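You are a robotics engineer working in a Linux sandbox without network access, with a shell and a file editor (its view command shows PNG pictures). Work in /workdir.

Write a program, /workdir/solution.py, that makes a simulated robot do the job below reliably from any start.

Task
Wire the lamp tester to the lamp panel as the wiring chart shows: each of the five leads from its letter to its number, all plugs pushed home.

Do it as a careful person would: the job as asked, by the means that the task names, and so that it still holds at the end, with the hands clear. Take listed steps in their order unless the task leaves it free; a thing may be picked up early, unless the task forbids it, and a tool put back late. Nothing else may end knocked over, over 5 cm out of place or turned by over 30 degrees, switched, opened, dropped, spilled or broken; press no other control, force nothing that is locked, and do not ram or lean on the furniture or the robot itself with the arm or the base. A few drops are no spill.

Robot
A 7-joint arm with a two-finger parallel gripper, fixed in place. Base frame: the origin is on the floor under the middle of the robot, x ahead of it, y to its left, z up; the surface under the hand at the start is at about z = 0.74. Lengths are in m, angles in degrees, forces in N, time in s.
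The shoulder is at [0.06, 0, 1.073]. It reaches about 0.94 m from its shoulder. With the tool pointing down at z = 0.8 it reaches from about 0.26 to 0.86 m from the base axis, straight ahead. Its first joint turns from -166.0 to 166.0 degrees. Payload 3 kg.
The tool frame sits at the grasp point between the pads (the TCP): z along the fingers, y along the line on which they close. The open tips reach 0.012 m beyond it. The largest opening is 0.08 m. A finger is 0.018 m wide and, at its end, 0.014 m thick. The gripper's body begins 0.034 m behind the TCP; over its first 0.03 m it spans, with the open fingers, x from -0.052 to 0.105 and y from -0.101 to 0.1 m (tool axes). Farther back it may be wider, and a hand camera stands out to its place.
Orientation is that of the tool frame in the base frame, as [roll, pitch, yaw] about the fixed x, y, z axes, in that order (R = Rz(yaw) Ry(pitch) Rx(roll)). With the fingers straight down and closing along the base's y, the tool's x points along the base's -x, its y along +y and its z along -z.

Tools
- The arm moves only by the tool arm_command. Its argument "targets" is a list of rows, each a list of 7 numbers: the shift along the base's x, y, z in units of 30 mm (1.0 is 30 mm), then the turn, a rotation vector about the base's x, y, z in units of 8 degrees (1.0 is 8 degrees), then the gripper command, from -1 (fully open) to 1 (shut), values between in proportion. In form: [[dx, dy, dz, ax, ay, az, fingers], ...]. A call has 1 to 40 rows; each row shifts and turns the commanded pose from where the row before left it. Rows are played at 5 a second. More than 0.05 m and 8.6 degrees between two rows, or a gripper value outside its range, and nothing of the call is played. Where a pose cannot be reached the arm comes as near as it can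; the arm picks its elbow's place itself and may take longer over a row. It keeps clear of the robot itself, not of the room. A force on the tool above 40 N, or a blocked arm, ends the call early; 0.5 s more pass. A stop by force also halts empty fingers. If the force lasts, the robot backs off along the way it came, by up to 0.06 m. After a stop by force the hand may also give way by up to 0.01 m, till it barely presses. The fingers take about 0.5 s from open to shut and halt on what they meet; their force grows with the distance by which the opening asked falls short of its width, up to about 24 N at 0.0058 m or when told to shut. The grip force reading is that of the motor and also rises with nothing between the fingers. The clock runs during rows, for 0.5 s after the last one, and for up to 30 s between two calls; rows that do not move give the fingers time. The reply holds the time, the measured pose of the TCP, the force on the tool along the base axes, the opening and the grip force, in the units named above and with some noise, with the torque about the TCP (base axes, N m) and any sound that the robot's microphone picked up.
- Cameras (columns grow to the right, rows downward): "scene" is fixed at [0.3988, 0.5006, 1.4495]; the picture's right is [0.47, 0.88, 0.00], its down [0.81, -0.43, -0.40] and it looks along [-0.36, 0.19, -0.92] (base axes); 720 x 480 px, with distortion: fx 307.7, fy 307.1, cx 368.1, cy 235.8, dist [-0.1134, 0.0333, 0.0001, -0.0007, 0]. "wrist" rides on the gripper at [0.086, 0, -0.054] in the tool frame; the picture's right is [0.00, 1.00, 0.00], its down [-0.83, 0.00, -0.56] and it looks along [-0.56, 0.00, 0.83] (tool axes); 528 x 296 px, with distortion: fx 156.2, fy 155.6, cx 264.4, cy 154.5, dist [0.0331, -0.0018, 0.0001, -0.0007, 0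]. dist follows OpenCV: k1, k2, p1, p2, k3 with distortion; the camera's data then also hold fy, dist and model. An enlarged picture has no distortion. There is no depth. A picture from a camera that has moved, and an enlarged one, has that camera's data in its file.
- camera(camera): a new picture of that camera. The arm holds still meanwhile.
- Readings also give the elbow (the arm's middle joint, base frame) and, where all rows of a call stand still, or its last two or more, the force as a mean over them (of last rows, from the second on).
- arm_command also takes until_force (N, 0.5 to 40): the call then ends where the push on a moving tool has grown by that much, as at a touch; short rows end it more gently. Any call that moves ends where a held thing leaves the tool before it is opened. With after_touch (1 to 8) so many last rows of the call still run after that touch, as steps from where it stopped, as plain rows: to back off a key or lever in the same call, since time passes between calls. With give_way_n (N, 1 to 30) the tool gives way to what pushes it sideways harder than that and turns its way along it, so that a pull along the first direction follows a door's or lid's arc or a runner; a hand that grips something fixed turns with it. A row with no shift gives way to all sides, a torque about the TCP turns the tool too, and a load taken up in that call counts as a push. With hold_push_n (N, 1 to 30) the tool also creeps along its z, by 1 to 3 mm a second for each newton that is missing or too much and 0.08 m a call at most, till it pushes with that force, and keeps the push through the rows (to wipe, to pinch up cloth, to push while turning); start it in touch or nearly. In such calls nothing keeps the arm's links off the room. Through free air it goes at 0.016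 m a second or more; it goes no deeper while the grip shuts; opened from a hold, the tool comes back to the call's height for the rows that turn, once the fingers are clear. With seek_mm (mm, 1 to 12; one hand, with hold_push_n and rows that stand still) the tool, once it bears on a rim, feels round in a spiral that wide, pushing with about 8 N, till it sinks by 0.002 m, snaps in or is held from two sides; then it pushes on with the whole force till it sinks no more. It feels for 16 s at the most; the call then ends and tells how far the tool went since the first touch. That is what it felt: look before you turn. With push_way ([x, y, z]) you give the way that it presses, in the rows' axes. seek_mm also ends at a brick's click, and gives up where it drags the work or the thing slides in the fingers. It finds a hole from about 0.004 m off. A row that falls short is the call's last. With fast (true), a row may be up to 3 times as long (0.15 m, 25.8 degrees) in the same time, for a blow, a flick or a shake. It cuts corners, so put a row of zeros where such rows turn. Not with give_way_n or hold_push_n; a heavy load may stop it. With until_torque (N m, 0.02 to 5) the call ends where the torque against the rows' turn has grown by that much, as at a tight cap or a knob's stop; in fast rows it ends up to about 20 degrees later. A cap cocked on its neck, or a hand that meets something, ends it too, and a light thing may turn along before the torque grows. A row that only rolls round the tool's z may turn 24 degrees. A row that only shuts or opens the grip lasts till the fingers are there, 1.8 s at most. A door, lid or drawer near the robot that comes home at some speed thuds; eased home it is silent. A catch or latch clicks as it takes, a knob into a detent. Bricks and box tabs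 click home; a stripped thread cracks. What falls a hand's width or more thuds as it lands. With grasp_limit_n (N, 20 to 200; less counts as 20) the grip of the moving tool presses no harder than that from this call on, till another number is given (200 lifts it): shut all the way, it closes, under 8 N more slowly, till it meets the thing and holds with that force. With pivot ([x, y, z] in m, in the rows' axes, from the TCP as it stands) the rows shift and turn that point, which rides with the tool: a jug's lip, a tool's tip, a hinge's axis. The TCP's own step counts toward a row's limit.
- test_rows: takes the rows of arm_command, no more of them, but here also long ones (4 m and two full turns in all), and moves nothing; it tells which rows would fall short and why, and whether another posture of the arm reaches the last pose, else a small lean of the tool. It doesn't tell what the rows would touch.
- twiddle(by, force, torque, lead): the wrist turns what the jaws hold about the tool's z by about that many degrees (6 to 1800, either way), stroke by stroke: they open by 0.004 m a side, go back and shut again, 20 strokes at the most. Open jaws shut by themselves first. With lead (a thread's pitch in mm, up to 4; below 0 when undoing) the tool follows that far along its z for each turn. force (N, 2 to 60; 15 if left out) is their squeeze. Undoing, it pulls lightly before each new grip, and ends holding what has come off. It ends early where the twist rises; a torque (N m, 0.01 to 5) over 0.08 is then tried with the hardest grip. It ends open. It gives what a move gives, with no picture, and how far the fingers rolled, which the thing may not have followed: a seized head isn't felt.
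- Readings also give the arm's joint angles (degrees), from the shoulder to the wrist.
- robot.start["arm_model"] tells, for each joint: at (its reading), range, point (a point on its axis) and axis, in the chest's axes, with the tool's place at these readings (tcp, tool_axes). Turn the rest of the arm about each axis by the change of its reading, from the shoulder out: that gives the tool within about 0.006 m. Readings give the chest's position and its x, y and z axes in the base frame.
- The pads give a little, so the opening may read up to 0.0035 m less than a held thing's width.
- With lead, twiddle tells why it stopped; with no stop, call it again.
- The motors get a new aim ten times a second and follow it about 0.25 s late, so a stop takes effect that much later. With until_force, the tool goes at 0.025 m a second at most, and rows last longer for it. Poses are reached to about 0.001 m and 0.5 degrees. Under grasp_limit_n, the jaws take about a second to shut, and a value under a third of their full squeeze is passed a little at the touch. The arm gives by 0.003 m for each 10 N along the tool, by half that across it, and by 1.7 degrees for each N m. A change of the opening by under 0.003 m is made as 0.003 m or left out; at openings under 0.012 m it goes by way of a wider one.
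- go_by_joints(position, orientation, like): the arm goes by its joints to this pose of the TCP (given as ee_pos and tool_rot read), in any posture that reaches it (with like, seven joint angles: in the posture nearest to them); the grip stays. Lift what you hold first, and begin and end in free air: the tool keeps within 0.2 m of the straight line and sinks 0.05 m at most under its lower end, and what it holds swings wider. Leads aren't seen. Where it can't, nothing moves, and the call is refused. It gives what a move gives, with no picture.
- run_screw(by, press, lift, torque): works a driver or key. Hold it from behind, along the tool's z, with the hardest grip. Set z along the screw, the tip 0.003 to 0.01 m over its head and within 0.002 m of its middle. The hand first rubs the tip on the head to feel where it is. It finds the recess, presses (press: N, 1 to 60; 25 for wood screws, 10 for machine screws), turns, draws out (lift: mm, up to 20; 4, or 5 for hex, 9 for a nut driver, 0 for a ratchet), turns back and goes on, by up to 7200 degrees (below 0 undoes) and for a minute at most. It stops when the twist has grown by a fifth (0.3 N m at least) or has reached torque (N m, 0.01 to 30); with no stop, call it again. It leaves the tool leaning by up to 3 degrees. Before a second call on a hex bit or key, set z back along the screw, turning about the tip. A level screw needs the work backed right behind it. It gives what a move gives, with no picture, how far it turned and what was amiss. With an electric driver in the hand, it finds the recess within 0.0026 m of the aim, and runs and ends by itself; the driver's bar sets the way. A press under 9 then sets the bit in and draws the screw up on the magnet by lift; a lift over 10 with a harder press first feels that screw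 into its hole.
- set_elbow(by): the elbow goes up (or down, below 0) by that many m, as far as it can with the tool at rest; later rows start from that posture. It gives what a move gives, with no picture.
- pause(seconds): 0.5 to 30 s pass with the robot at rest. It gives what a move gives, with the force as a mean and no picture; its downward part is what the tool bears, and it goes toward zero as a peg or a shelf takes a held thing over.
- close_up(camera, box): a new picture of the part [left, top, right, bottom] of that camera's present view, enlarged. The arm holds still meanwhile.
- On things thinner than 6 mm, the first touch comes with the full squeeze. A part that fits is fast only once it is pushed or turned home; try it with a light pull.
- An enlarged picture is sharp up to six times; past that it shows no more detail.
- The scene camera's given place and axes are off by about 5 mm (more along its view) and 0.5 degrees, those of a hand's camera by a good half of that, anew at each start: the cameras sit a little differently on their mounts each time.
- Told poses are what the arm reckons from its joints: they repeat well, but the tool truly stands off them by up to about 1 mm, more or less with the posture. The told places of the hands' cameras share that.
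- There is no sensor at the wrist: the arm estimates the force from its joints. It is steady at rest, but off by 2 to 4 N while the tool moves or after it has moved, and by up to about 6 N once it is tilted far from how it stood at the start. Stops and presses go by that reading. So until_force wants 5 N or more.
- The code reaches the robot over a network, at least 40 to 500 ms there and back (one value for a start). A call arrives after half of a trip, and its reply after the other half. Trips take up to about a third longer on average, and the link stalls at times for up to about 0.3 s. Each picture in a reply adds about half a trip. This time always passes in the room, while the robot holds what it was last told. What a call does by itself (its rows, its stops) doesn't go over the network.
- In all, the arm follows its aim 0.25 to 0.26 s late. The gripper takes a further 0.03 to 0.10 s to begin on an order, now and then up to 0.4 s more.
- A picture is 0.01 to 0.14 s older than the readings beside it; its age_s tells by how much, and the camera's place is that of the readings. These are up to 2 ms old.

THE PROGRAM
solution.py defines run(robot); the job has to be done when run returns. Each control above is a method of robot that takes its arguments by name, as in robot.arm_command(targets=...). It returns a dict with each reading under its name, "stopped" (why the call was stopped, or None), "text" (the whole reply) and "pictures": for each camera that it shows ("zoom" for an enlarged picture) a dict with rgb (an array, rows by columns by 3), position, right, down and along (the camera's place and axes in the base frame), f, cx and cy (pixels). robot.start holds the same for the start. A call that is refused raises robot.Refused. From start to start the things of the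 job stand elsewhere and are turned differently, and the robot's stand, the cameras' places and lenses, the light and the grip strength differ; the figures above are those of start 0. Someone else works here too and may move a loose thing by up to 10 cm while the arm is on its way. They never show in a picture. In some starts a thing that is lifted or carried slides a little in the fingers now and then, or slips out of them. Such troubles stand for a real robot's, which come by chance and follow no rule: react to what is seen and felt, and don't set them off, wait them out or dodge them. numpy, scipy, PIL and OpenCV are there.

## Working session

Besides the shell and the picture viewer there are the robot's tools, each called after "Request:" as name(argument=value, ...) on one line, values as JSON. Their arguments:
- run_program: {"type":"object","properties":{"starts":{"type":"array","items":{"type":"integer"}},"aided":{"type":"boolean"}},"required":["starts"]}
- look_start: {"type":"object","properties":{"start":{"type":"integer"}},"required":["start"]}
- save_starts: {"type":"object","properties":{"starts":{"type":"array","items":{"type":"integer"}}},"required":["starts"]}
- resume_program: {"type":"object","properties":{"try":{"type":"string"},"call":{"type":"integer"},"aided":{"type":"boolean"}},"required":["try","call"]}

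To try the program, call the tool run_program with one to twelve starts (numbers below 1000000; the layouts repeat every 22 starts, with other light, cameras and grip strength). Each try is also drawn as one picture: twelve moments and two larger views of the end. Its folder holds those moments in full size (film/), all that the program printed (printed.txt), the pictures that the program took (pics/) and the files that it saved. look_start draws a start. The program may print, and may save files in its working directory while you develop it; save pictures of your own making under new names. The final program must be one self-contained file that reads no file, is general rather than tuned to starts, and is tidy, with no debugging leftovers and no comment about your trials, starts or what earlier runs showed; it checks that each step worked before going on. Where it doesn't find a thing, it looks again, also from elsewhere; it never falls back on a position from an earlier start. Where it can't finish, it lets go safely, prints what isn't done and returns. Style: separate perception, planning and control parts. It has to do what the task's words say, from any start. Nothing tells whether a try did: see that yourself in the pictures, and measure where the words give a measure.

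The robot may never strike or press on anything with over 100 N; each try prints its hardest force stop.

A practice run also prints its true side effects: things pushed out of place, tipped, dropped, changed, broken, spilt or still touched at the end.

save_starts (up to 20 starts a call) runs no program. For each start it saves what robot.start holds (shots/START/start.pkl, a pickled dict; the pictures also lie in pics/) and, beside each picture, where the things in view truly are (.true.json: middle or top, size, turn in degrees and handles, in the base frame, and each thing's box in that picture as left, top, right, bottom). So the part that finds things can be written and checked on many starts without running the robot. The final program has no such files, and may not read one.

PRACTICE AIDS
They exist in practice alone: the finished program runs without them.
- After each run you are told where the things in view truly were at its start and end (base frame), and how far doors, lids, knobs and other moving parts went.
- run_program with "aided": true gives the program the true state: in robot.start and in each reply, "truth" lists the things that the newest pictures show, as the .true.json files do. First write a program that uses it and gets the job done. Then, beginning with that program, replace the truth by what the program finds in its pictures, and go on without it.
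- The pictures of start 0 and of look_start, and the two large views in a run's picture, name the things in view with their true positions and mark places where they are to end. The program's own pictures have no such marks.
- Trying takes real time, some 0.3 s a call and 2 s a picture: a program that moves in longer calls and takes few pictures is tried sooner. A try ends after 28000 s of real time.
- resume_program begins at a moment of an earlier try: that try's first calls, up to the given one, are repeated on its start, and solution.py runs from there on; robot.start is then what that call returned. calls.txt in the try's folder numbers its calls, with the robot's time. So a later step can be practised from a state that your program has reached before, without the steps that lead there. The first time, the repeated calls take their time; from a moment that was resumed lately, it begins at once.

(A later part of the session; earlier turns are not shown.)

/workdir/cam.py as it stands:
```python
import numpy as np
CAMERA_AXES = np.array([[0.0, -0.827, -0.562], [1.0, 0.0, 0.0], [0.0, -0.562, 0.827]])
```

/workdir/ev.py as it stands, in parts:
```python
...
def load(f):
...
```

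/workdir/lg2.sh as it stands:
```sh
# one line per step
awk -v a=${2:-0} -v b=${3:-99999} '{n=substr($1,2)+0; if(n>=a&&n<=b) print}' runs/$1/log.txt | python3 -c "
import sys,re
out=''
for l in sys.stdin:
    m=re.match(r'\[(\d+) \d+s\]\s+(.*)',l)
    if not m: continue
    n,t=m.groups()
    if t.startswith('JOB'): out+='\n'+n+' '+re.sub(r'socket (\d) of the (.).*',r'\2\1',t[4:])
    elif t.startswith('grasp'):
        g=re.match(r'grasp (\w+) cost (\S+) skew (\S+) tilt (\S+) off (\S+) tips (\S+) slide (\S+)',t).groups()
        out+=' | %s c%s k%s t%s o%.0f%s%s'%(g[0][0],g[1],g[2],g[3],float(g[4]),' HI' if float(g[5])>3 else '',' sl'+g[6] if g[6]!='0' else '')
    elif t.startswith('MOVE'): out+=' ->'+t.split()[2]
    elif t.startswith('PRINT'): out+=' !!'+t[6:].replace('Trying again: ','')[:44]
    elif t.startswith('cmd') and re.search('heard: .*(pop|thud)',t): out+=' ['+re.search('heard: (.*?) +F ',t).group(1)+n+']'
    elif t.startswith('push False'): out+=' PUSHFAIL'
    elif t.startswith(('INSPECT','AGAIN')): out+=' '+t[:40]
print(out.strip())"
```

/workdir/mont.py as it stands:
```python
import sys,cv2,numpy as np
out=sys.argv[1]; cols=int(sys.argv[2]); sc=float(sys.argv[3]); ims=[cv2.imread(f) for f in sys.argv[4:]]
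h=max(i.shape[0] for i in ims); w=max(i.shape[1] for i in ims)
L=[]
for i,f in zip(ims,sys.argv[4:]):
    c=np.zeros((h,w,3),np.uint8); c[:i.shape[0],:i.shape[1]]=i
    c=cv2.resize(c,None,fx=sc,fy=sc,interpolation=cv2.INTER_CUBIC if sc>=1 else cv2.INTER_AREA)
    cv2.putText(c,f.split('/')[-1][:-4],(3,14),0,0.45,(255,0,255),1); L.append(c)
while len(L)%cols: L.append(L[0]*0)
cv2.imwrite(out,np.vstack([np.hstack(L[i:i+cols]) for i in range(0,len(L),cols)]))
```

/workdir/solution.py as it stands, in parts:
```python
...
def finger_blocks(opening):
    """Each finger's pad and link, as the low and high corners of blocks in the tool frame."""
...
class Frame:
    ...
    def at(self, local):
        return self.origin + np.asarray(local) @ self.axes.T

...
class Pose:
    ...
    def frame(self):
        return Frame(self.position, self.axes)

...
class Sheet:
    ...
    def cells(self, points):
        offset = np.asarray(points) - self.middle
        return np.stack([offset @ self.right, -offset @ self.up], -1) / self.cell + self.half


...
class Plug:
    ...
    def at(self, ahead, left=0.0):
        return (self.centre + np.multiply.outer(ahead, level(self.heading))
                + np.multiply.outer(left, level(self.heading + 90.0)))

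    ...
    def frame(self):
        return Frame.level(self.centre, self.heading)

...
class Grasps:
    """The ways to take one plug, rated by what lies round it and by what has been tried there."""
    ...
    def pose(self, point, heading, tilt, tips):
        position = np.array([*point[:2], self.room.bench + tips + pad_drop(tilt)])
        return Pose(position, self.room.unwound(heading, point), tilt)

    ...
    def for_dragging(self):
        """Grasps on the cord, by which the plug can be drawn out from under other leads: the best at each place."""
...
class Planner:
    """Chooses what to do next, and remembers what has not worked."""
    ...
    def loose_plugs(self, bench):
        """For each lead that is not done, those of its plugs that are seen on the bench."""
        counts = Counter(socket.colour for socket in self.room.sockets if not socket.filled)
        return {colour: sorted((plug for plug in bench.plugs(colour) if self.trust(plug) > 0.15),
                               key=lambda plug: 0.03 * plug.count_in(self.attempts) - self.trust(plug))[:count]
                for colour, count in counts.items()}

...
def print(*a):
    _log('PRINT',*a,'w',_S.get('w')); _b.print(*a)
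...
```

Request:
run_program(starts=[36,38,42,31,28,22,24,40,37,23,25,29], aided=true)

```text
start 36: the program ran to its end; ended at 673 s after 399 calls; force stops 0; side effects: none; picture: runs/022_start36/film.png
truly, at the start (base frame, m): green lead middle [0.263, 0.411, 0.743]; green plug middle [0.185, 0.511, 0.746], turned -152.0 degrees; green plug middle [0.224, 0.532, 0.746], turned -152.0 degrees; white lead middle [0.362, 0.516, 0.743]; white plug middle [0.297, 0.625, 0.746], turned -159.0 degrees; white plug middle [0.338, 0.641, 0.746], turned -159.0 degrees; red lead middle [0.465, 0.449, 0.743]; red plug middle [0.363, 0.525, 0.746], turned -135.0 degrees; red plug middle [0.395, 0.555, 0.746], turned -136.0 degrees; blue lead middle [0.521, 0.491, 0.743]; blue plug middle [0.429, 0.578, 0.746], turned -143.0 degrees; blue plug middle [0.464, 0.604, 0.746], turned -143.0 degrees; yellow lead middle [0.552, 0.668, 0.743]; yellow plug middle [0.434, 0.714, 0.746], turned -122.0 degrees; yellow plug middle [0.457, 0.752, 0.746], turned -122.0 degrees
truly, at the end (base frame, m): green lead middle [0.372, 0.565, 0.763]; green plug middle [0.206, 0.547, 0.78], turned -134.0 degrees; green plug middle [0.393, 0.733, 0.78], turned -135.0 degrees; white lead middle [0.384, 0.565, 0.757]; white plug middle [0.26, 0.6, 0.78], turned -135.0 degrees; white plug middle [0.366, 0.706, 0.78], turned -135.0 degrees; red lead middle [0.325, 0.523, 0.759]; red plug middle [0.152, 0.493, 0.78], turned -134.0 degrees; red plug middle [0.339, 0.679, 0.78], turned -135.0 degrees; blue lead middle [0.4, 0.595, 0.762]; blue plug middle [0.233, 0.573, 0.78], turned -134.0 degrees; blue plug middle [0.419, 0.76, 0.78], turned -135.0 degrees; yellow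 lead middle [0.326, 0.506, 0.759]; yellow plug middle [0.179, 0.52, 0.78], turned -135.0 degrees; yellow plug middle [0.312, 0.653, 0.78], turned -135.0 degrees; large thumb nut middle [0.544, 0.792, 0.747], turned -135.0 degrees
Trying again: the yellow lead is not held properly.
All five leads are plugged in as the chart shows.
filled 10 calls 399 real 1413

start 38: the program ran to its end; ended at 1465 s after 740 calls; force stops 0; side effects: none; picture: runs/022_start38/film.png
truly, at the start (base frame, m): green lead middle [0.383, 0.34, 0.743]; green plug middle [0.284, 0.42, 0.746], turned -139.0 degrees; green plug middle [0.318, 0.449, 0.746], turned -138.0 degrees; white lead middle [0.386, 0.409, 0.743]; white plug middle [0.315, 0.514, 0.746], turned -156.0 degrees; white plug middle [0.355, 0.531, 0.746], turned -156.0 degrees; red lead middle [0.511, 0.518, 0.743]; red plug middle [0.396, 0.567, 0.746], turned -124.0 degrees; red plug middle [0.418, 0.606, 0.746], turned -121.0 degrees; blue lead middle [0.576, 0.485, 0.743]; blue plug middle [0.493, 0.58, 0.746], turned -146.0 degrees; blue plug middle [0.534, 0.606, 0.746], turned -148.0 degrees; yellow lead middle [0.558, 0.588, 0.744]; yellow plug middle [0.455, 0.659, 0.746], turned -137.0 degrees; yellow plug middle [0.484, 0.693, 0.746], turned -140.0 degrees
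truly, at the end (base frame, m): green lead middle [0.578, 0.541, 0.753]; green plug middle [0.463, 0.733, 0.78], turned -136.0 degrees; white lead middle [0.47, 0.574, 0.762]; white plug middle [0.331, 0.6, 0.78], turned -134.0 degrees; white plug middle [0.436, 0.706, 0.78], turned -135.0 degrees; red lead middle [0.372, 0.531, 0.77]; red plug middle [0.223, 0.493, 0.78], turned -135.0 degrees; red plug middle [0.41, 0.679, 0.78], turned 45.0 degrees; blue lead middle [0.447, 0.584, 0.76]; blue plug middle [0.304, 0.573, 0.78], turned -135.0 degrees; blue plug middle [0.49, 0.76, 0.78], turned -134.0 degrees; yellow lead middle [0.396, 0.525, 0.762]; yellow plug middle [0.25, 0.52, 0.78], turned -135.0 degrees; yellow plug middle [0.383, 0.652, 0.78], turned -135.0 degrees
Trying again: socket 5 of the panel is out of reach.
Trying again: the fingers met something beside the white plug.
Trying again: the fingers met something beside the white plug.
Trying again: the fingers met something beside the white plug.
Trying again: the plug does not go into socket 5 of the tester.
Trying again: no loose plug is in view.
Trying again: no loose plug is in view.
Trying again: no loose plug is in view.
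Trying again: no loose plug is in view.
Trying again: no loose plug is in view.
Trying again: no loose plug is in view.
Trying again: no loose plug is in view.
Trying again: no loose plug is in view.
Trying again: no loose plug is in view.
Trying again: no loose plug is in view.
Trying again: no loose plug is in view.
Trying again: no loose plug is in view.
Trying again: no loose plug is in view.
Trying again: no loose plug is in view.
Not done: too many steps went wrong. Without a plug: socket 3 of the tester.
filled 9 calls 740 real 2659

start 42: the program ran to its end; ended at 605 s after 384 calls; force stops 0; side effects: none; picture: runs/022_start42/film.png
truly, at the start (base frame, m): green lead middle [0.286, 0.346, 0.743]; green plug middle [0.192, 0.431, 0.746], turned -142.0 degrees; green plug middle [0.227, 0.458, 0.746], turned -142.0 degrees; white lead middle [0.395, 0.413, 0.744]; white plug middle [0.277, 0.463, 0.746], turned -122.0 degrees; white plug middle [0.303, 0.496, 0.746], turned -129.0 degrees; red lead middle [0.386, 0.477, 0.743]; red plug middle [0.309, 0.578, 0.746], turned -153.0 degrees; red plug middle [0.349, 0.598, 0.746], turned -152.0 degrees; blue lead middle [0.505, 0.597, 0.743]; blue plug middle [0.385, 0.638, 0.746], turned -119.0 degrees; blue plug middle [0.406, 0.677, 0.746], turned -119.0 degrees; yellow lead middle [0.597, 0.609, 0.743]; yellow plug middle [0.488, 0.675, 0.746], turned -131.0 degrees; yellow plug middle [0.517, 0.708, 0.746], turned -131.0 degrees
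truly, at the end (base frame, m): green lead middle [0.372, 0.567, 0.763]; green plug middle [0.206, 0.546, 0.78], turned -135.0 degrees; green plug middle [0.393, 0.733, 0.78], turned -135.0 degrees; white lead middle [0.396, 0.57, 0.758]; white plug middle [0.26, 0.6, 0.78], turned -135.0 degrees; white plug middle [0.366, 0.706, 0.78], turned -135.0 degrees; red lead middle [0.314, 0.51, 0.759]; red plug middle [0.152, 0.493, 0.78], turned -135.0 degrees; red plug middle [0.339, 0.679, 0.78], turned -135.0 degrees; blue lead middle [0.398, 0.594, 0.759]; blue plug middle [0.233, 0.573, 0.78], turned -135.0 degrees; blue plug middle [0.42, 0.76, 0.78], turned -135.0 degrees; yellow lead middle [0.325, 0.503, 0.76]; yellow plug middle [0.179, 0.52, 0.78], turned -135.0 degrees; yellow plug middle [0.312, 0.652, 0.779], turned -135.0 degrees; large thumb nut middle [0.544, 0.792, 0.747], turned -135.0 degrees
All five leads are plugged in as the chart shows.
filled 10 calls 384 real 1313

start 31: the program ran to its end; ended at 790 s after 381 calls; force stops 0; side effects: none; picture: runs/022_start31/film.png
truly, at the start (base frame, m): green lead middle [0.269, 0.252, 0.743]; green plug middle [0.163, 0.322, 0.746], turned -133.0 degrees; green plug middle [0.193, 0.354, 0.746], turned -133.0 degrees; white lead middle [0.333, 0.371, 0.744]; white plug middle [0.214, 0.411, 0.746], turned -115.0 degrees; white plug middle [0.234, 0.451, 0.746], turned -121.0 degrees; red lead middle [0.409, 0.334, 0.744]; red plug middle [0.317, 0.418, 0.746], turned -151.0 degrees; red plug middle [0.353, 0.451, 0.746], turned -146.0 degrees; blue lead middle [0.365, 0.415, 0.743]; blue plug middle [0.279, 0.509, 0.746], turned -144.0 degrees; blue plug middle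 [0.317, 0.532, 0.746], turned -146.0 degrees; yellow lead middle [0.525, 0.392, 0.743]; yellow plug middle [0.468, 0.505, 0.746], turned -163.0 degrees; yellow plug middle [0.51, 0.518, 0.746], turned -163.0 degrees; wiring chart middle [0.029, 0.743, 0.873], turned 46.0 degrees
truly, at the end (base frame, m): green lead middle [0.335, 0.458, 0.761]; green plug middle [0.171, 0.441, 0.78], turned -134.0 degrees; green plug middle [0.357, 0.626, 0.78], turned -138.0 degrees; white lead middle [0.359, 0.461, 0.76]; white plug middle [0.224, 0.494, 0.78], turned -135.0 degrees; white plug middle [0.33, 0.6, 0.78], turned -135.0 degrees; red lead middle [0.278, 0.408, 0.759]; red plug middle [0.117, 0.387, 0.78], turned -135.0 degrees; red plug middle [0.304, 0.573, 0.78], turned -135.0 degrees; blue lead middle [0.361, 0.486, 0.758]; blue plug middle [0.198, 0.467, 0.78], turned -135.0 degrees; blue plug middle [0.384, 0.653, 0.78], turned -137.0 degrees; yellow lead middle [0.291, 0.398, 0.76]; yellow plug middle [0.144, 0.413, 0.78], turned -135.0 degrees; yellow plug middle [0.277, 0.546, 0.78], turned -135.0 degrees; large thumb nut middle [0.509, 0.686, 0.747], turned -135.0 degrees
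All five leads are plugged in as the chart shows.
filled 10 calls 381 real 1604

start 28: the program ran to its end; ended at 140 s after 99 calls; force stops 0; side effects: none; picture: runs/022_start28/film.png
truly, at the start (base frame, m): green lead middle [0.216, 0.296, 0.743]; green plug middle [0.121, 0.379, 0.746], turned -141.0 degrees; green plug middle [0.155, 0.407, 0.746], turned -141.0 degrees; white lead middle [0.232, 0.405, 0.743]; white plug middle [0.139, 0.491, 0.746], turned -143.0 degrees; white plug middle [0.173, 0.518, 0.746], turned -143.0 degrees; red lead middle [0.267, 0.464, 0.744]; red plug middle [0.172, 0.54, 0.746], turned 51.0 degrees; red plug middle [0.203, 0.574, 0.746], turned 33.0 degrees; blue lead middle [0.32, 0.518, 0.743]; blue plug middle [0.249, 0.623, 0.746], turned -150.0 degrees; blue plug middle [0.289, 0.641, 0.746], turned -156.0 degrees; yellow lead middle [0.407, 0.575, 0.743]; wiring chart middle [-0.032, 0.817, 0.873], turned 52.0 degrees
truly, at the end (base frame, m): green lead middle [0.233, 0.249, 0.742]; green plug middle [0.147, 0.339, 0.746], turned -151.0 degrees; green plug middle [0.186, 0.368, 0.746], turned -146.0 degrees; white lead middle [0.232, 0.405, 0.743]; white plug middle [0.139, 0.491, 0.746], turned -143.0 degrees; red lead middle [0.267, 0.464, 0.744]; blue lead middle [0.32, 0.518, 0.743]; yellow lead middle [0.407, 0.575, 0.743]; yellow plug middle [0.332, 0.677, 0.746], turned -153.0 degrees; yellow plug middle [0.371, 0.696, 0.746], turned -153.0 degrees
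Trying again: the arm fell short: out of reach.
Trying again: the arm fell short: out of reach.
Trying again: the arm fell short: out of reach.
Trying again: the arm fell short: out of reach.
Trying again: the arm fell short: out of reach.
Trying again: the arm fell short: out of reach.
Trying again: the arm fell short: out of reach.
Trying again: the arm fell short: out of reach.
Trying again: the arm fell short: out of reach.
Trying again: the arm fell short: out of reach.
Trying again: the arm fell short: out of reach.
Trying again: the arm fell short: out of reach.
Trying again: the arm fell short: out of reach.
Trying again: the arm fell short: out of reach.
Not done: too many steps went wrong. Without a plug: socket 1 of the tester, socket 2 of the panel, socket 2 of the tester, socket 1 of the panel, socket 3 of the tester, socket 4 of the panel, socket 4 of the tester, socket 5 of the panel, socket 5 of the tester, socket 3 of the panel.
filled 0 calls 99 real 261

start 22: the program ran to its end; ended at 700 s after 389 calls; force stops 0; side effects: none; picture: runs/022_start22/film.png
truly, at the start (base frame, m): green lead middle [0.232, 0.332, 0.743]; green plug middle [0.131, 0.408, 0.746], turned -135.0 degrees; green plug middle [0.163, 0.438, 0.746], turned -144.0 degrees; white lead middle [0.312, 0.333, 0.743]; white plug middle [0.229, 0.43, 0.746], turned -149.0 degrees; white plug middle [0.277, 0.455, 0.746], turned -151.0 degrees; red lead middle [0.298, 0.432, 0.743]; red plug middle [0.222, 0.534, 0.746], turned -153.0 degrees; red plug middle [0.261, 0.554, 0.746], turned -154.0 degrees; blue lead middle [0.443, 0.532, 0.743]; blue plug middle [0.332, 0.594, 0.746], turned -130.0 degrees; blue plug middle [0.36, 0.628, 0.746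], turned -130.0 degrees; yellow lead middle [0.53, 0.599, 0.743]; yellow plug middle [0.429, 0.655, 0.746], turned -109.0 degrees; yellow plug middle [0.444, 0.696, 0.746], turned -109.0 degrees
truly, at the end (base frame, m): green lead middle [0.336, 0.531, 0.762]; green plug middle [0.171, 0.511, 0.78], turned -135.0 degrees; green plug middle [0.357, 0.698, 0.78], turned -135.0 degrees; white lead middle [0.363, 0.536, 0.758]; white plug middle [0.224, 0.565, 0.78], turned -135.0 degrees; white plug middle [0.33, 0.671, 0.78], turned -135.0 degrees; red lead middle [0.284, 0.478, 0.763]; red plug middle [0.117, 0.457, 0.78], turned -135.0 degrees; red plug middle [0.304, 0.644, 0.78], turned -135.0 degrees; blue lead middle [0.364, 0.56, 0.759]; blue plug middle [0.197, 0.538, 0.78], turned -135.0 degrees; blue plug middle [0.384, 0.725, 0.78], turned -135.0 degrees; yellow lead middle [0.282, 0.462, 0.759]; yellow plug middle [0.144, 0.484, 0.78], turned -135.0 degrees; yellow plug middle [0.277, 0.617, 0.78], turned -135.0 degrees; large thumb nut middle [0.509, 0.757, 0.747], turned -135.0 degrees
All five leads are plugged in as the chart shows.
filled 10 calls 389 real 1504

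start 24: the program ran to its end; ended at 652 s after 388 calls; force stops 1, the hardest at 40 N; side effects: none; picture: runs/022_start24/film.png
truly, at the start (base frame, m): green lead middle [0.267, 0.261, 0.742]; green plug middle [0.193, 0.363, 0.746], turned -154.0 degrees; green plug middle [0.232, 0.383, 0.746], turned -154.0 degrees; white lead middle [0.307, 0.425, 0.743]; white plug middle [0.188, 0.469, 0.746], turned -119.0 degrees; white plug middle [0.211, 0.505, 0.746], turned -123.0 degrees; red lead middle [0.356, 0.438, 0.743]; red plug middle [0.263, 0.526, 0.746], turned -140.0 degrees; red plug middle [0.299, 0.552, 0.746], turned -144.0 degrees; blue lead middle [0.451, 0.577, 0.743]; blue plug middle [0.335, 0.626, 0.746], turned -123.0 degrees; blue plug middle [0.359, 0.663, 0.746], turned -123.0 degrees; yellow lead middle [0.515, 0.637, 0.743]; yellow plug middle [0.422, 0.7, 0.746], turned -112.0 degrees; yellow plug middle [0.438, 0.741, 0.746], turned -112.0 degrees; wiring chart middle [0.048, 0.792, 0.873], turned 46.0 degrees
truly, at the end (base frame, m): green lead middle [0.337, 0.533, 0.761]; green plug middle [0.171, 0.511, 0.78], turned -135.0 degrees; green plug middle [0.357, 0.698, 0.78], turned -135.0 degrees; white lead middle [0.355, 0.529, 0.759]; white plug middle [0.224, 0.565, 0.779], turned -135.0 degrees; white plug middle [0.33, 0.671, 0.78], turned -135.0 degrees; red lead middle [0.281, 0.476, 0.758]; red plug middle [0.117, 0.458, 0.78], turned -134.0 degrees; red plug middle [0.303, 0.643, 0.78], turned -139.0 degrees; blue lead middle [0.364, 0.559, 0.764]; blue plug middle [0.197, 0.538, 0.78], turned -135.0 degrees; blue plug middle [0.384, 0.725, 0.78], turned -134.0 degrees; yellow lead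 middle [0.281, 0.462, 0.76]; yellow plug middle [0.144, 0.484, 0.78], turned -135.0 degrees; yellow plug middle [0.277, 0.617, 0.78], turned -135.0 degrees; large thumb nut middle [0.509, 0.757, 0.747], turned -135.0 degrees
All five leads are plugged in as the chart shows.
filled 10 calls 388 real 1371

start 40: the program ran to its end; ended at 822 s after 416 calls; force stops 1, the hardest at 40 N; side effects: none; picture: runs/022_start40/film.png
truly, at the start (base frame, m): green lead middle [0.176, 0.343, 0.743]; green plug middle [0.071, 0.413, 0.746], turned -134.0 degrees; green plug middle [0.101, 0.445, 0.746], turned -134.0 degrees; white lead middle [0.254, 0.388, 0.743]; white plug middle [0.157, 0.469, 0.746], turned -140.0 degrees; red lead middle [0.26, 0.503, 0.743]; blue lead middle [0.406, 0.542, 0.743]; blue plug middle [0.289, 0.591, 0.746], turned -122.0 degrees; blue plug middle [0.313, 0.628, 0.746], turned -122.0 degrees; yellow lead middle [0.354, 0.594, 0.743]; yellow plug middle [0.27, 0.678, 0.746], turned -117.0 degrees
truly, at the end (base frame, m): green lead middle [0.226, 0.563, 0.76]; green plug middle [0.251, 0.733, 0.78], turned -135.0 degrees; white lead middle [0.238, 0.561, 0.758]; white plug middle [0.118, 0.6, 0.78], turned -135.0 degrees; white plug middle [0.224, 0.706, 0.78], turned -135.0 degrees; red lead middle [0.166, 0.53, 0.77]; red plug middle [0.197, 0.679, 0.779], turned 43.0 degrees; blue lead middle [0.246, 0.587, 0.757]; blue plug middle [0.091, 0.573, 0.78], turned -135.0 degrees; blue plug middle [0.278, 0.76, 0.78], turned -135.0 degrees; yellow lead middle [0.185, 0.504, 0.762]; yellow plug middle [0.171, 0.652, 0.78], turned -135.0 degrees; large thumb nut middle [0.403, 0.792, 0.747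], turned -135.0 degrees; red end cap middle [0.357, 0.838, 0.747], turned -135.0 degrees; brake washer middle [0.453, 0.742, 0.744], turned 45.0 degrees; guard film roll middle [0.548, 0.675, 0.755], turned 45.0 degrees
All five leads are plugged in as the chart shows.
filled 10 calls 416 real 1714

start 37: the program ran to its end; ended at 685 s after 408 calls; force stops 0; side effects: none; picture: runs/022_start37/film.png
truly, at the start (base frame, m): green lead middle [0.312, 0.365, 0.743]; green plug middle [0.202, 0.428, 0.746], turned -130.0 degrees; green plug middle [0.23, 0.461, 0.746], turned -130.0 degrees; white lead middle [0.375, 0.45, 0.743]; white plug middle [0.253, 0.498, 0.746], turned -112.0 degrees; white plug middle [0.283, 0.529, 0.746], turned -119.0 degrees; red lead middle [0.438, 0.485, 0.743]; red plug middle [0.338, 0.563, 0.746], turned -132.0 degrees; red plug middle [0.37, 0.591, 0.746], turned -145.0 degrees; blue lead middle [0.506, 0.477, 0.743]; blue plug middle [0.436, 0.579, 0.746], turned -157.0 degrees; blue plug middle [0.472, 0.603, 0.746], turned -156.0 degrees; yellow lead middle [0.606, 0.602, 0.743]; yellow plug middle [0.488, 0.649, 0.746], turned -122.0 degrees; yellow plug middle [0.512, 0.686, 0.746], turned -122.0 degrees
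truly, at the end (base frame, m): green lead middle [0.372, 0.568, 0.761]; green plug middle [0.206, 0.547, 0.78], turned -135.0 degrees; green plug middle [0.393, 0.733, 0.78], turned -134.0 degrees; white lead middle [0.373, 0.556, 0.762]; white plug middle [0.26, 0.6, 0.78], turned -135.0 degrees; white plug middle [0.365, 0.706, 0.78], turned -136.0 degrees; red lead middle [0.327, 0.525, 0.759]; red plug middle [0.152, 0.493, 0.78], turned -134.0 degrees; red plug middle [0.339, 0.679, 0.78], turned -135.0 degrees; blue lead middle [0.382, 0.61, 0.763]; blue plug middle [0.233, 0.573, 0.78], turned 46.0 degrees; blue plug middle [0.419, 0.76, 0.78], turned 45.0 degrees; yellow lead middle [0.337, 0.522, 0.759]; yellow plug middle [0.179, 0.52, 0.78], turned -134.0 degrees; yellow plug middle [0.312, 0.653, 0.78], turned -135.0 degrees; large thumb nut middle [0.544, 0.792, 0.747], turned -135.0 degrees
All five leads are plugged in as the chart shows.
filled 10 calls 408 real 1472

start 23: the program ran to its end; ended at 642 s after 359 calls; force stops 0; side effects: none; picture: runs/022_start23/film.png
truly, at the start (base frame, m): green lead middle [0.4, 0.357, 0.743]; green plug middle [0.286, 0.412, 0.746], turned -126.0 degrees; green plug middle [0.312, 0.447, 0.746], turned -126.0 degrees; white lead middle [0.464, 0.473, 0.743]; white plug middle [0.394, 0.578, 0.746], turned -157.0 degrees; white plug middle [0.435, 0.596, 0.746], turned -157.0 degrees; red lead middle [0.503, 0.35, 0.743]; red plug middle [0.416, 0.443, 0.746], turned -147.0 degrees; red plug middle [0.453, 0.467, 0.746], turned -147.0 degrees; blue lead middle [0.597, 0.447, 0.743]; blue plug middle [0.516, 0.544, 0.746], turned -150.0 degrees; blue plug middle [0.554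, 0.566, 0.746], turned -150.0 degrees; yellow lead middle [0.61, 0.57, 0.743]; yellow plug middle [0.552, 0.683, 0.746], turned -163.0 degrees; yellow plug middle [0.594, 0.696, 0.746], turned -163.0 degrees
truly, at the end (base frame, m): green lead middle [0.478, 0.531, 0.762]; green plug middle [0.312, 0.511, 0.78], turned -135.0 degrees; green plug middle [0.499, 0.698, 0.78], turned -135.0 degrees; white lead middle [0.496, 0.53, 0.756]; white plug middle [0.366, 0.565, 0.78], turned -135.0 degrees; white plug middle [0.472, 0.671, 0.78], turned -135.0 degrees; red lead middle [0.426, 0.481, 0.759]; red plug middle [0.258, 0.457, 0.78], turned -135.0 degrees; red plug middle [0.445, 0.644, 0.78], turned -135.0 degrees; blue lead middle [0.506, 0.558, 0.761]; blue plug middle [0.339, 0.538, 0.779], turned -134.0 degrees; blue plug middle [0.526, 0.725, 0.78], turned -135.0 degrees; yellow lead middle [0.433, 0.469, 0.761]; yellow plug middle [0.285, 0.484, 0.78], turned -135.0 degrees; yellow plug middle [0.418, 0.617, 0.78], turned -134.0 degrees; large thumb nut middle [0.651, 0.757, 0.747], turned -135.0 degrees
All five leads are plugged in as the chart shows.
filled 10 calls 359 real 1434

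start 25: the program ran to its end; ended at 743 s after 367 calls; force stops 0; side effects: none; picture: runs/022_start25/film.png
truly, at the start (base frame, m): green lead middle [0.191, 0.461, 0.742]; green plug middle [0.106, 0.517, 0.746], turned -99.0 degrees; green plug middle [0.112, 0.561, 0.746], turned -99.0 degrees; white lead middle [0.27, 0.419, 0.743]; white plug middle [0.185, 0.513, 0.746], turned -148.0 degrees; white plug middle [0.222, 0.537, 0.746], turned -148.0 degrees; red lead middle [0.294, 0.541, 0.743]; red plug middle [0.179, 0.595, 0.746], turned -125.0 degrees; red plug middle [0.204, 0.631, 0.746], turned -125.0 degrees; blue lead middle [0.438, 0.521, 0.743]; blue plug middle [0.333, 0.593, 0.746], turned -134.0 degrees; blue plug middle [0.364, 0.624, 0.746], turned -134.0 degrees; yellow lead middle [0.502, 0.641, 0.743]; yellow plug middle [0.408, 0.705, 0.746], turned -113.0 degrees; yellow plug middle [0.425, 0.745, 0.746], turned -113.0 degrees
truly, at the end (base frame, m): green lead middle [0.254, 0.596, 0.761]; green plug middle [0.1, 0.582, 0.78], turned -135.0 degrees; green plug middle [0.287, 0.768, 0.78], turned -135.0 degrees; white lead middle [0.289, 0.604, 0.757]; white plug middle [0.154, 0.636, 0.78], turned -135.0 degrees; white plug middle [0.26, 0.742, 0.78], turned -135.0 degrees; red lead middle [0.212, 0.55, 0.76]; red plug middle [0.046, 0.528, 0.78], turned -135.0 degrees; red plug middle [0.233, 0.715, 0.78], turned -135.0 degrees; blue lead middle [0.293, 0.631, 0.759]; blue plug middle [0.127, 0.609, 0.78], turned -135.0 degrees; blue plug middle [0.314, 0.795, 0.78], turned -135.0 degrees; yellow lead middle [0.211, 0.533, 0.76]; yellow plug middle [0.073, 0.555, 0.78], turned -134.0 degrees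; yellow plug middle [0.206, 0.688, 0.78], turned -135.0 degrees; large thumb nut middle [0.438, 0.827, 0.747], turned -135.0 degrees
All five leads are plugged in as the chart shows.
filled 10 calls 367 real 1563

start 29: the program ran to its end; ended at 1475 s after 705 calls; force stops 1, the hardest at 40 N; side effects: none; picture: runs/022_start29/film.png
truly, at the start (base frame, m): green lead middle [0.288, 0.289, 0.743]; green plug middle [0.183, 0.36, 0.746], turned -134.0 degrees; green plug middle [0.214, 0.392, 0.746], turned -134.0 degrees; white lead middle [0.387, 0.286, 0.743]; white plug middle [0.286, 0.362, 0.746], turned -137.0 degrees; white plug middle [0.318, 0.392, 0.746], turned -137.0 degrees; red lead middle [0.352, 0.4, 0.744]; red plug middle [0.234, 0.439, 0.746], turned -116.0 degrees; red plug middle [0.253, 0.478, 0.746], turned -116.0 degrees; blue lead middle [0.498, 0.401, 0.743]; blue plug middle [0.409, 0.49, 0.746], turned -145.0 degrees; blue plug middle [0.445, 0.516, 0.746], turned -145.0 degrees; yellow lead middle [0.568, 0.599, 0.743]; yellow plug middle [0.467, 0.646, 0.746], turned -102.0 degrees; yellow plug middle [0.475, 0.689, 0.746], turned -102.0 degrees
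truly, at the end (base frame, m): green lead middle [0.372, 0.498, 0.76]; green plug middle [0.206, 0.476, 0.78], turned -135.0 degrees; green plug middle [0.392, 0.662, 0.78], turned -135.0 degrees; white lead middle [0.398, 0.502, 0.757]; white plug middle [0.26, 0.529, 0.779], turned -135.0 degrees; white plug middle [0.366, 0.636, 0.78], turned -135.0 degrees; red lead middle [0.302, 0.477, 0.782]; red plug middle [0.339, 0.609, 0.78], turned 46.0 degrees; red plug middle [0.152, 0.422, 0.78], turned 46.0 degrees; blue lead middle [0.398, 0.524, 0.758]; blue plug middle [0.233, 0.503, 0.78], turned -134.0 degrees; blue plug middle [0.419, 0.689, 0.78], turned -135.0 degrees; yellow lead middle [0.319, 0.428, 0.757]; yellow plug middle [0.179, 0.449, 0.78], turned -135.0 degrees; yellow plug middle [0.312, 0.582, 0.779], turned -135.0 degrees; large thumb nut middle [0.544, 0.721, 0.747], turned -135.0 degrees
Trying again: the red lead is not held properly.
Trying again: there is no way to take the red plug.
Trying again: the red lead is not held properly.
Trying again: the red lead is not held properly.
Trying again: the red lead is not held properly.
Trying again: the red lead is not held properly.
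Trying again: the red lead is not held properly.
Trying again: the red lead is not held properly.
Trying again: the red lead is not held properly.
Trying again: the red lead is not held properly.
Trying again: the red lead is not held properly.
Trying again: the fingers met something above the red plug.
Trying again: the fingers met something beside the red plug.
Trying again: the red plug is not where it was seen.
All five leads are plugged in as the chart shows.
filled 10 calls 705 real 2745
```

```bash
cd /workdir && cp -r src src_022; head -24 runs/022_start28/log.txt | cut -c1-220; for s in 38 29; do echo == $s; sh lg2.sh 022_start$s | cut -c1-150 | sed 's/!!no loose plug is in view. w [0-9.]*/N/g'; done
```

```text
[24 33s] chart {'red': (0, 1), 'yellow': (1, 0), 'green': (2, 3), 'blue': (3, 4), 'white': (4, 2)}
[24 33s] boxes [(array([ 88.8, 521.3, 779.4]), np.float64(135.03)), (array([248.7, 681.2, 779.5]), np.float64(134.97))] [ 1.4 -1.2  0.8 -0.7 -5.2 -3.4]
[28 38s] SURVEY r(117,39)h-12s0.94 r(71,40)h6s0.92 r(85,143)h-15s0.40 y(284,57)h-19s0.90 y(327,71)h-19s0.89 g(-38,125)h-5s0.90 g(-81,121)h-5s0.84 b(186,36)h-15s0.87 b(227,51)h-22s0.84 w(55,58)h-7s0.95 w(11,52)h-7s0.92
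[28 38s] JOB green(-81,121)h-5s0.84 CLEAR
[31 56s]  close green(-79,123)h-6s1.00 (array([-0.6, -0.7, -0.4]), 0, 90)
[32 56s]  grasp CORD cost 0.55 skew 79 tilt 0 off -213.8 tips 0.4 slide 0 draw 0.008
[39 69s]    cmd {'until_force': 8.0} stop: stopped in row 6: the force on the tool changed by as much as was aske heard: None  F [-1.4, 0.2, 0.9] w 0.0157
[40 73s]  took w 0.0018 off [ 0.4 -0.5  0.5] F [-1.1  0.6 -0.5]
[40 73s]  MOVE to (-87,160) turn -6
[45 79s]    cmd {} stop:  heard: None REACH F [-1.0, 0.6, -0.5] w 0.0199
[45 80s] PRINT Trying again: the arm fell short: out of reach. w 0.0018
[47 81s]    cmd {} stop:  heard: None REACH F [-1.7, -0.7, -0.9] w 0.0227
[49 83s]    cmd {} stop:  heard: None REACH F [-2.3, -0.5, -0.6] w 0.0199
[49 84s] PRINT Trying again: the arm fell short: out of reach. w 0.0018
[51 86s]    cmd {} stop:  heard: None REACH F [-2.0, -0.6, -0.7] w 0.0227
[53 88s]    cmd {} stop:  heard: None REACH F [-2.2, -0.7, -0.8] w 0.0199
[53 89s] PRINT Trying again: the arm fell short: out of reach. w 0.0018
[55 90s]    cmd {} stop:  heard: None REACH F [-2.2, -0.6, -0.8] w 0.0227
[57 92s]    cmd {} stop:  heard: None REACH F [-2.3, -0.7, -1.0] w 0.0199
[57 92s] PRINT Trying again: the arm fell short: out of reach. w 0.0018
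[59 94s]    cmd {} stop:  heard: None REACH F [-2.2, -0.6, -0.7] w 0.0227
[61 96s]    cmd {} stop:  heard: None REACH F [-2.2, -0.4, -0.4] w 0.0199
[61 97s] PRINT Trying again: the arm fell short: out of reach. w 0.0018
[63 99s]    cmd {} stop:  heard: None REACH F [-2.3, -0.5, -0.6] w 0.0227
== 38
28 green(-42,110)h-2s0.88 CLEAR | C c0.57 k-98 t0 o-214 ->(-57,160)
48 yellow(206,57)h-1s0.89 t2 | b c0.00 k0 t29 o-6
77 yellow(247,51)h-46s0.93 p1 | b c0.17 k24 t29 o-6
105 blue(225,152)h-18s0.89 p5 | b c0.00 k0 t29 o-6
132 blue(176,139)h9s0.89 t4 | b c0.37 k0 t29 o-6 HI
163 red(141,69)h15s0.75 CLEAR | C c0.55 k-9 t0 o-136 ->(103,240)
182 red(98,107)h-9s0.87 t1 | b c0.41 k0 t22 o-6 sl31 [pop196] AGAIN socket 4 of the tester 0.003488446 INSPECT False
240 blue(236,21)h-7s0.78 p5 | b c0.05 k0 t38 o-6 !!socket 5 of the panel is out of reach. w 0.0
264 blue(236,65)h-10s0.78 p5 | b c0.00 k0 t29 o-6
294 red(107,211)h-111s0.95 p2 | b c0.62 k-180 t0 o0 ->(103,250)
311 red(108,243)h-55s0.95 p2 | b c0.00 k0 t29 o-6
340 white(2,60)h-21s0.85 CLEAR | C c0.56 k170 t0 o-178 ->(-17,130)
359 white(-12,221)h-24s0.95 p3 | b c0.00 k0 t29 o-6
387 white(-38,167)h-15s0.91 t5 | b c0.59 k0 t29 o-6 sl31 !!the fingers met something beside the white p
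404 white(-40,170)h-5s0.90 t5 | b c0.56 k0 t29 o-6 sl24 !!the fingers met something beside the white p
421 white(-40,178)h4s0.95 t5 | b c0.61 k24 t29 o-6 sl54 !!the fingers met something beside the white p
437 white(-40,194)h25s0.94 t5 | b c0.59 k0 t29 o-6 sl31 PUSHFAIL PUSHFAIL PUSHFAIL !!the plug does not go into socket 5 of the te
480 white(-35,208)h38s0.77 t5 | b c0.00 k0 t29 o-6
506 green(47,210)h-26s0.93 p4 | b c0.00 k0 t29 o-6 N N !!no loose plug is in vie
== 29
28 yellow(308,75)h32s0.89 CLEAR | C c0.56 k42 t0 o-181 ->(313,160)
50 blue(197,154)h-11s0.90 p5 | b c0.00 k0 t29 o-6
78 blue(153,145)h1s0.91 t4 | b c0.00 k0 t29 o-6
106 green(-57,76)h2s0.88 p4 | b c0.00 k0 t29 o-6
133 green(-85,79)h71s0.90 t3 | b c0.17 k-24 t29 o-6
164 white(17,151)h0s0.97 p3 | b c0.37 k0 t29 o-6 HI
190 white(-27,147)h33s0.92 t5 | b c0.00 k0 t29 o-6
219 yellow(308,168)h17s0.91 t2 | b c0.00 k0 t29 o-6
243 yellow(335,152)h-67s0.94 p1 | b c0.14 k12 t38 o-6
275 red(45,39)h16s0.93 CLEAR | C c1.44 k-89 t0 o-102 !!the red lead is not held properly. w 0.0
295 red(46,38)h16s0.92 CLEAR !!there is no way to take the red plug. w 0.0
304 red(197,160)h-24s0.51 p2
307 red(2,52)h38s0.85 t1 | C c1.78 k-156 t0 o-160 !!the red lead is not held properly. w 0.0
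325 red(196,159)h-22s0.52 p2
328 red(2,51)h38s0.84 t1 | C c1.20 k25 t0 o-154 !!the red lead is not held properly. w 0.0
344 red(2,52)h38s0.85 t1 | C c1.65 k-154 t0 o-154 !!the red lead is not held properly. w 0.0
362 red(42,39)h18s0.92 p2 | C c1.43 k42 t0 o-124 !!the red lead is not held properly. w 0.0
380 red(70,98)h-99s0.55 p2
383 red(6,52)h39s0.87 t1 | C c1.44 k32 t0 o-146 !!the red lead is not held properly. w 0.0
401 red(70,98)h-99s0.56 p2
404 red(45,39)h17s0.92 p2 | C c1.74 k86 t0 o-105 !!the red lead is not held properly. w 0.0
420 red(6,52)h41s0.85 t1 | C c1.80 k-157 t0 o-161 !!the red lead is not held properly. w 0.0
437 red(45,39)h18s0.92 p2 | C c1.93 k47 t0 o-119 !!the red lead is not held properly. w 0.0
455 red(196,159)h-21s0.53 p2
458 red(2,52)h39s0.83 t1 | C c1.42 k-152 t0 o-148 !!the red lead is not held properly. w 0.0
477 red(196,161)h-24s0.53 p2
480 red(42,38)h19s0.92 p2 | C c2.99 k-121 t25 o-174 !!the fingers met something above the red plug
496 red(2,53)h39s0.84 t1 | C c1.97 k56 t25 o-154 ->(43,90)
515 red(96,140)h27s0.71 p2 | b c4.65 k12 t22 o-6 HI sl54 !!the fingers met something beside the red plu
533 red(231,326)h165s0.73 t1 !!the red plug is not where it was seen. w 0.0
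542 red(111,201)h-44s0.86 t1 | b c0.00 k0 t29 o-6
572 red(51,168)h-133s0.95 p2 | b c0.62 k-180 t0 o0 ->(23,140)
592 red(28,138)h-41s0.94 p2 | b c0.00 k0 t29 o-6 AGAIN socket 1 of the tester 0.002088906 AGAIN socket 5 of the tester 0.001715918 INSPECT False INSPE
```

```bash
cd /workdir && ls runs/022_start38/s*.png | tr '\n' ' ' | sed 's/runs.022_start38.//g'; python mont.py v/a.png 3 1 runs/022_start38/s{048,163,182,240,294,340,359,387,437,480,506,534}.png 2>&1 | tail -1
```

```text
s028.png s048.png s077.png s105.png s132.png s163.png s182.png s240.png s264.png s294.png s311.png s340.png s359.png s387.png s404.png s421.png s437.png s480.png s506.png s534.png s537.png s540.png s543.png s549.png s552.png s555.png s558.png s564.png s567.png s570.png s573.png s579.png s582.png s585.png s588.png s594.png s597.png s600.png s603.png s609.png s612.png s615.png s618.png s624.png s627.png s630.png s633.png s639.png s642.png s645.png s648.png s654.png s657.png s660.png s663.png s669.png s672.png s675.png s678.png s684.png s687.png s690.png s693.png s699.png s702.png s705.png s708.png s714.png s717.png s720.png s723.png s729.png s732.png s735.png s738.png 
```

View /workdir/v/a.png

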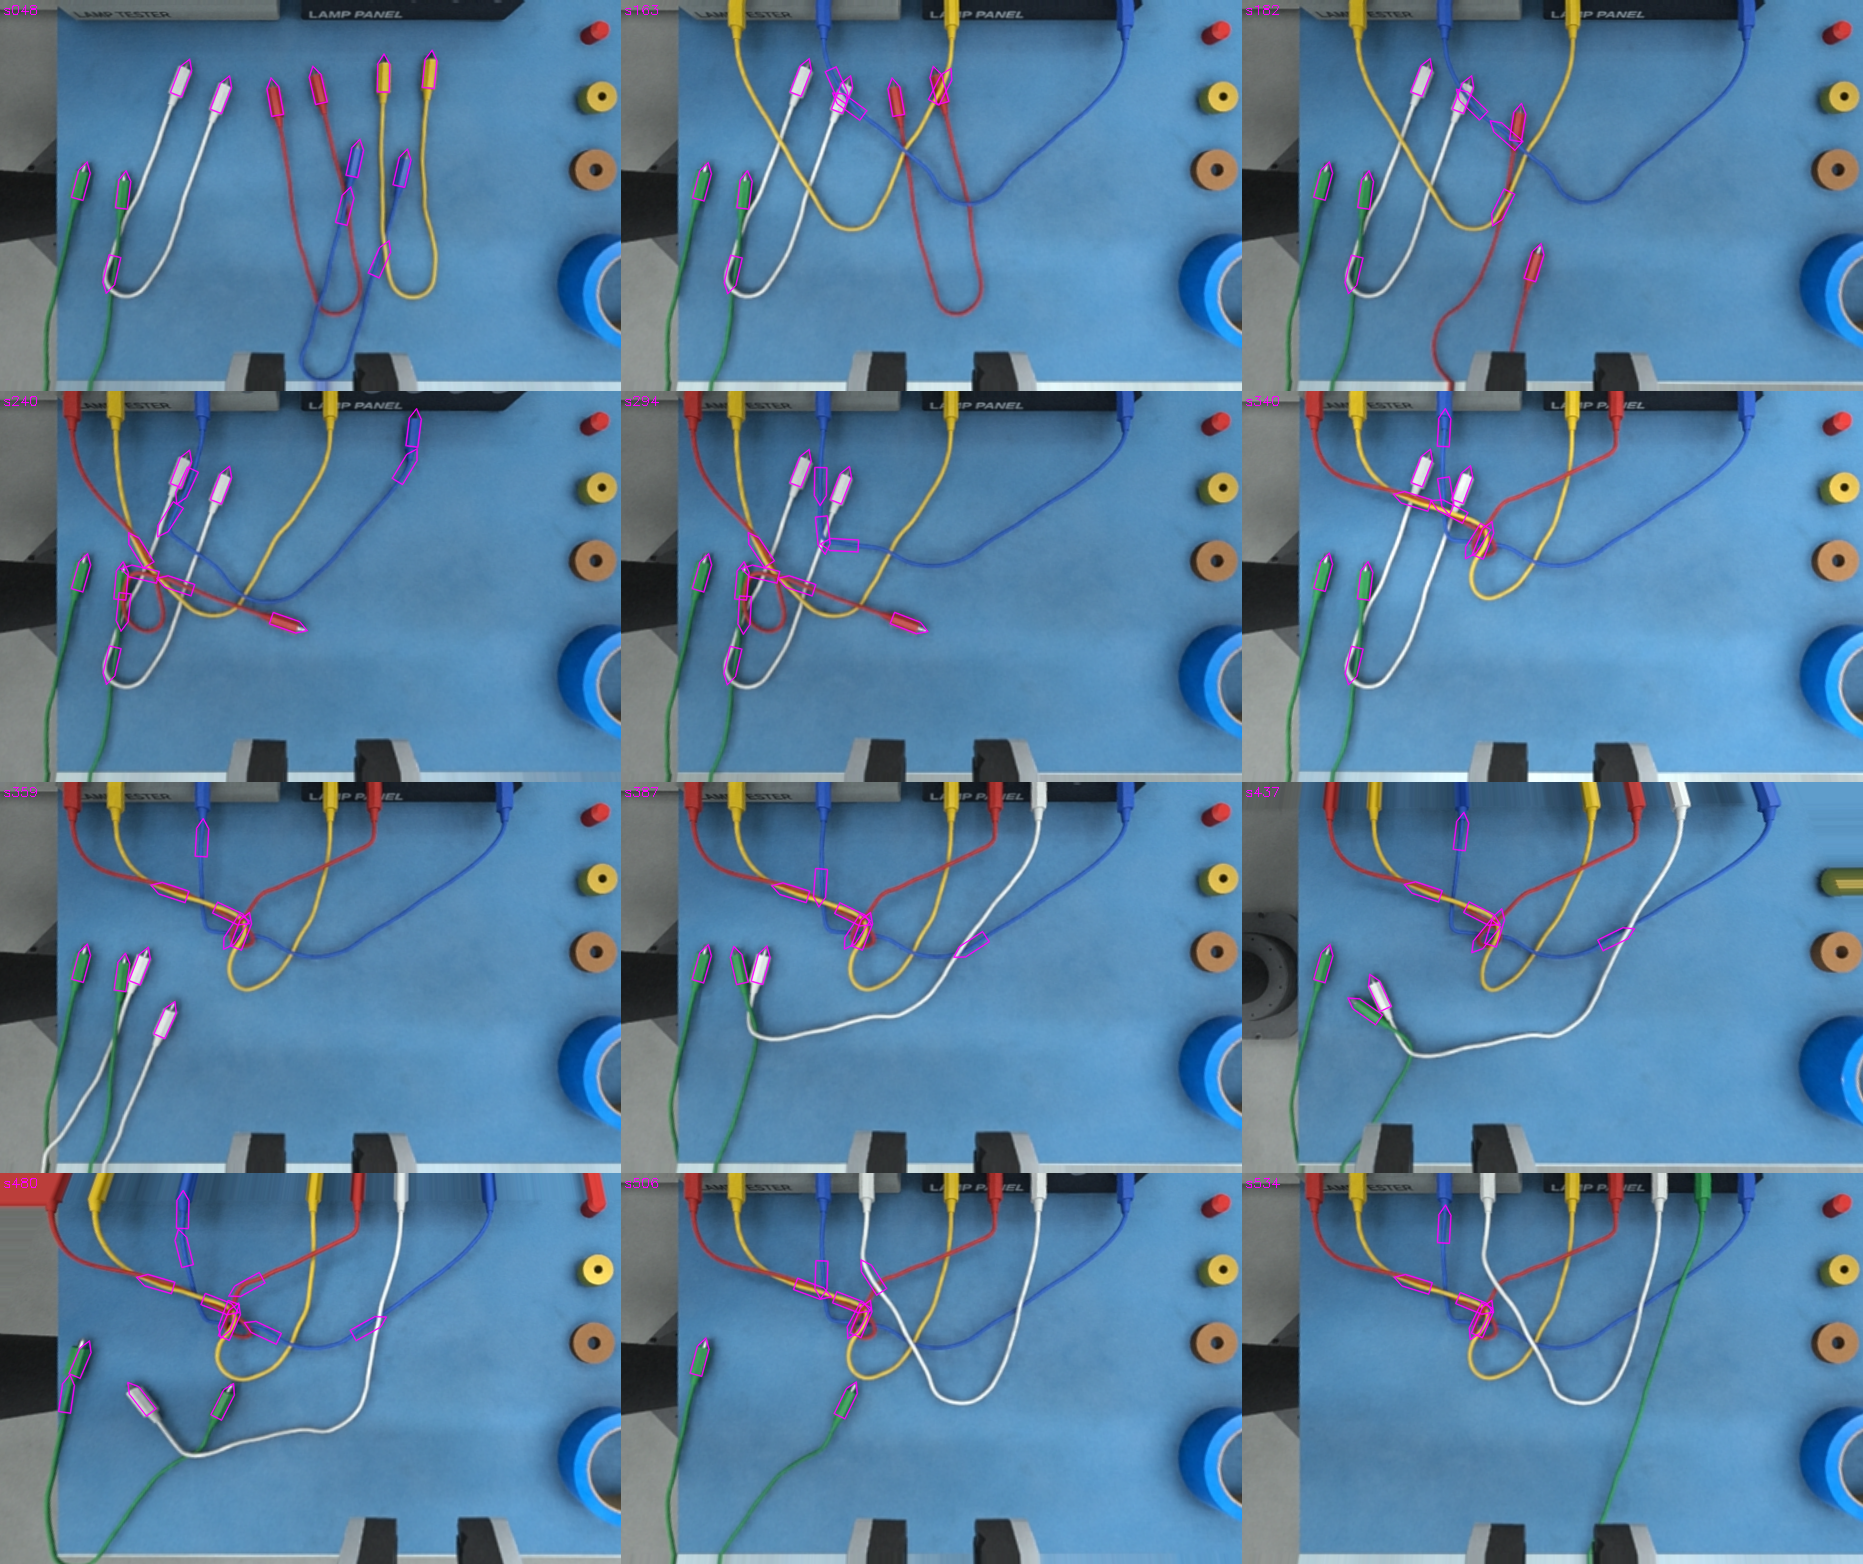

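```bash
cd /workdir && cat > t25.py <<'EOF'
"""Draws the grasps that the log tells on the survey map before each."""
from ev import *
import solution as S,re
run=sys.argv[1]; M=load('runs/'+run); ims=[]
for n in map(int,sys.argv[2:]):
    m,room,mk,_,cell=[m for m in M if m[4]==.001 and m[0]<=n][-1]; b=mk(); S._S['room']=room
    im=np.clip(b.rgb,0,255).astype(np.uint8)[:,:,::-1].copy(); im=cv2.resize(im,None,fx=3,fy=3,interpolation=cv2.INTER_CUBIC)
    P=Planner(room)
    for c,pl in P.loose_plugs(b).items():
        for p in pl:
            G=Grasps(room,b,p,[])
            for q in G.cord: cv2.circle(im,tuple(int(x*3+1) for x in b.sheet.cells(q)),1,(255,255,255),-1)
            for g in sorted(G.for_dragging(),key=lambda g:g.cost)[:3]:
                for lo,hi in finger_blocks(g.opening)[::3]:
                    pts=g.pose.frame.at([[lo[0],lo[1],hi[2]],[hi[0],lo[1],hi[2]],[hi[0],hi[1],hi[2]],[lo[0],hi[1],hi[2]]])
                    cv2.polylines(im,[np.round(b.sheet.cells(pts)*3+1).astype(np.int32)],True,(255,0,255),1)
    ims.append(im[:900,150:1150])
cv2.imwrite('v/a.png',np.hstack(ims))
EOF
python t25.py 022_start29 275; awk '{n=substr($1,2)+0; if(n>=275&&n<=345) print}' runs/022_start29/log.txt | grep -v SURVEY | cut -c1-200; python - <<'EOF'
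import pickle,numpy as np
s=pickle.load(open('/workdir/shots/0/start.pkl','rb')); m=s['arm_model']
print(m['range'],m['at']); P=np.array(m['point']);A=np.array(m['axis']); print(P.round(3))
from scipy.spatial.transform import Rotation as R
for q in m['range'][3]:
    w=P[3]+R.from_rotvec(A[3]*np.radians(q-m['at'][3])).apply(P[5]-P[3]); print(q,np.linalg.norm(w-P[1]))
EOF
```

```text
[275 532s] JOB red(45,39)h16s0.93 CLEAR
[278 548s]  close red(49,44)h15s0.90 (array([ 1.1,  1.2, -0.1]), 1, 90)
[279 548s]  grasp CORD cost 1.44 skew -89 tilt 0 off -102.5 tips 0.4 slide 0 draw 0.008
[288 570s] PRINT Trying again: the red lead is not held properly. w 0.0
[295 586s] JOB red(46,38)h16s0.92 CLEAR
[298 601s]  close red(48,43)h15s0.89 (array([ 0.7,  1.3, -0.1]), 1, 90)
[298 601s] PRINT Trying again: there is no way to take the red plug. w 0.0
[304 610s] JOB red(197,160)h-24s0.51 socket 2 of the panel
[307 620s] JOB red(2,52)h38s0.85 socket 1 of the tester
[310 634s]  close red(9,54)h39s0.83 (array([-1.3,  0.8, -0.1]), -1, 90)
[311 634s]  grasp CORD cost 1.78 skew -156 tilt 0 off -160.0 tips 0.4 slide 0 draw 0.008
[319 658s] PRINT Trying again: the red lead is not held properly. w 0.0
[325 672s] JOB red(196,159)h-22s0.52 socket 2 of the panel
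[328 682s] JOB red(2,51)h38s0.84 socket 1 of the tester
[331 696s]  close red(9,54)h39s0.82 (array([-1. ,  0.8, -0.1]), -1, 90)
[332 696s]  grasp CORD cost 1.20 skew 25 tilt 0 off -153.9 tips 0.4 slide 0 draw 0.008
[337 710s] PRINT Trying again: the red lead is not held properly. w 0.0
[338 710s]    cmd {} stop: stopped in row 1: the force on the tool passed its limit at 40 N (the readings are from after the stop); the commanded pose is now the measured one heard: None  F [0.3, -0.2
[344 720s] JOB red(2,52)h38s0.85 socket 1 of the tester
[[-164.0, 164.0], [-99.0, 99.0], [-164.0, 164.0], [6.0, 174.0], [-164.0, 164.0], [-33.0, 179.0], [-209.0, 119.0]] [62.84, -6.33, 29.25, 123.81, 3.48, 61.8, 90.3]
[[ 0.06   0.     0.   ]
 [ 0.06   0.     0.   ]
 [ 0.044 -0.031  0.314]
 [ 0.041  0.051  0.322]
 [ 0.034  0.428  0.213]
 [ 0.034  0.428  0.213]
 [ 0.034  0.516  0.106]]
6.0 0.7077201188734575
174.0 0.21255929640702673
```

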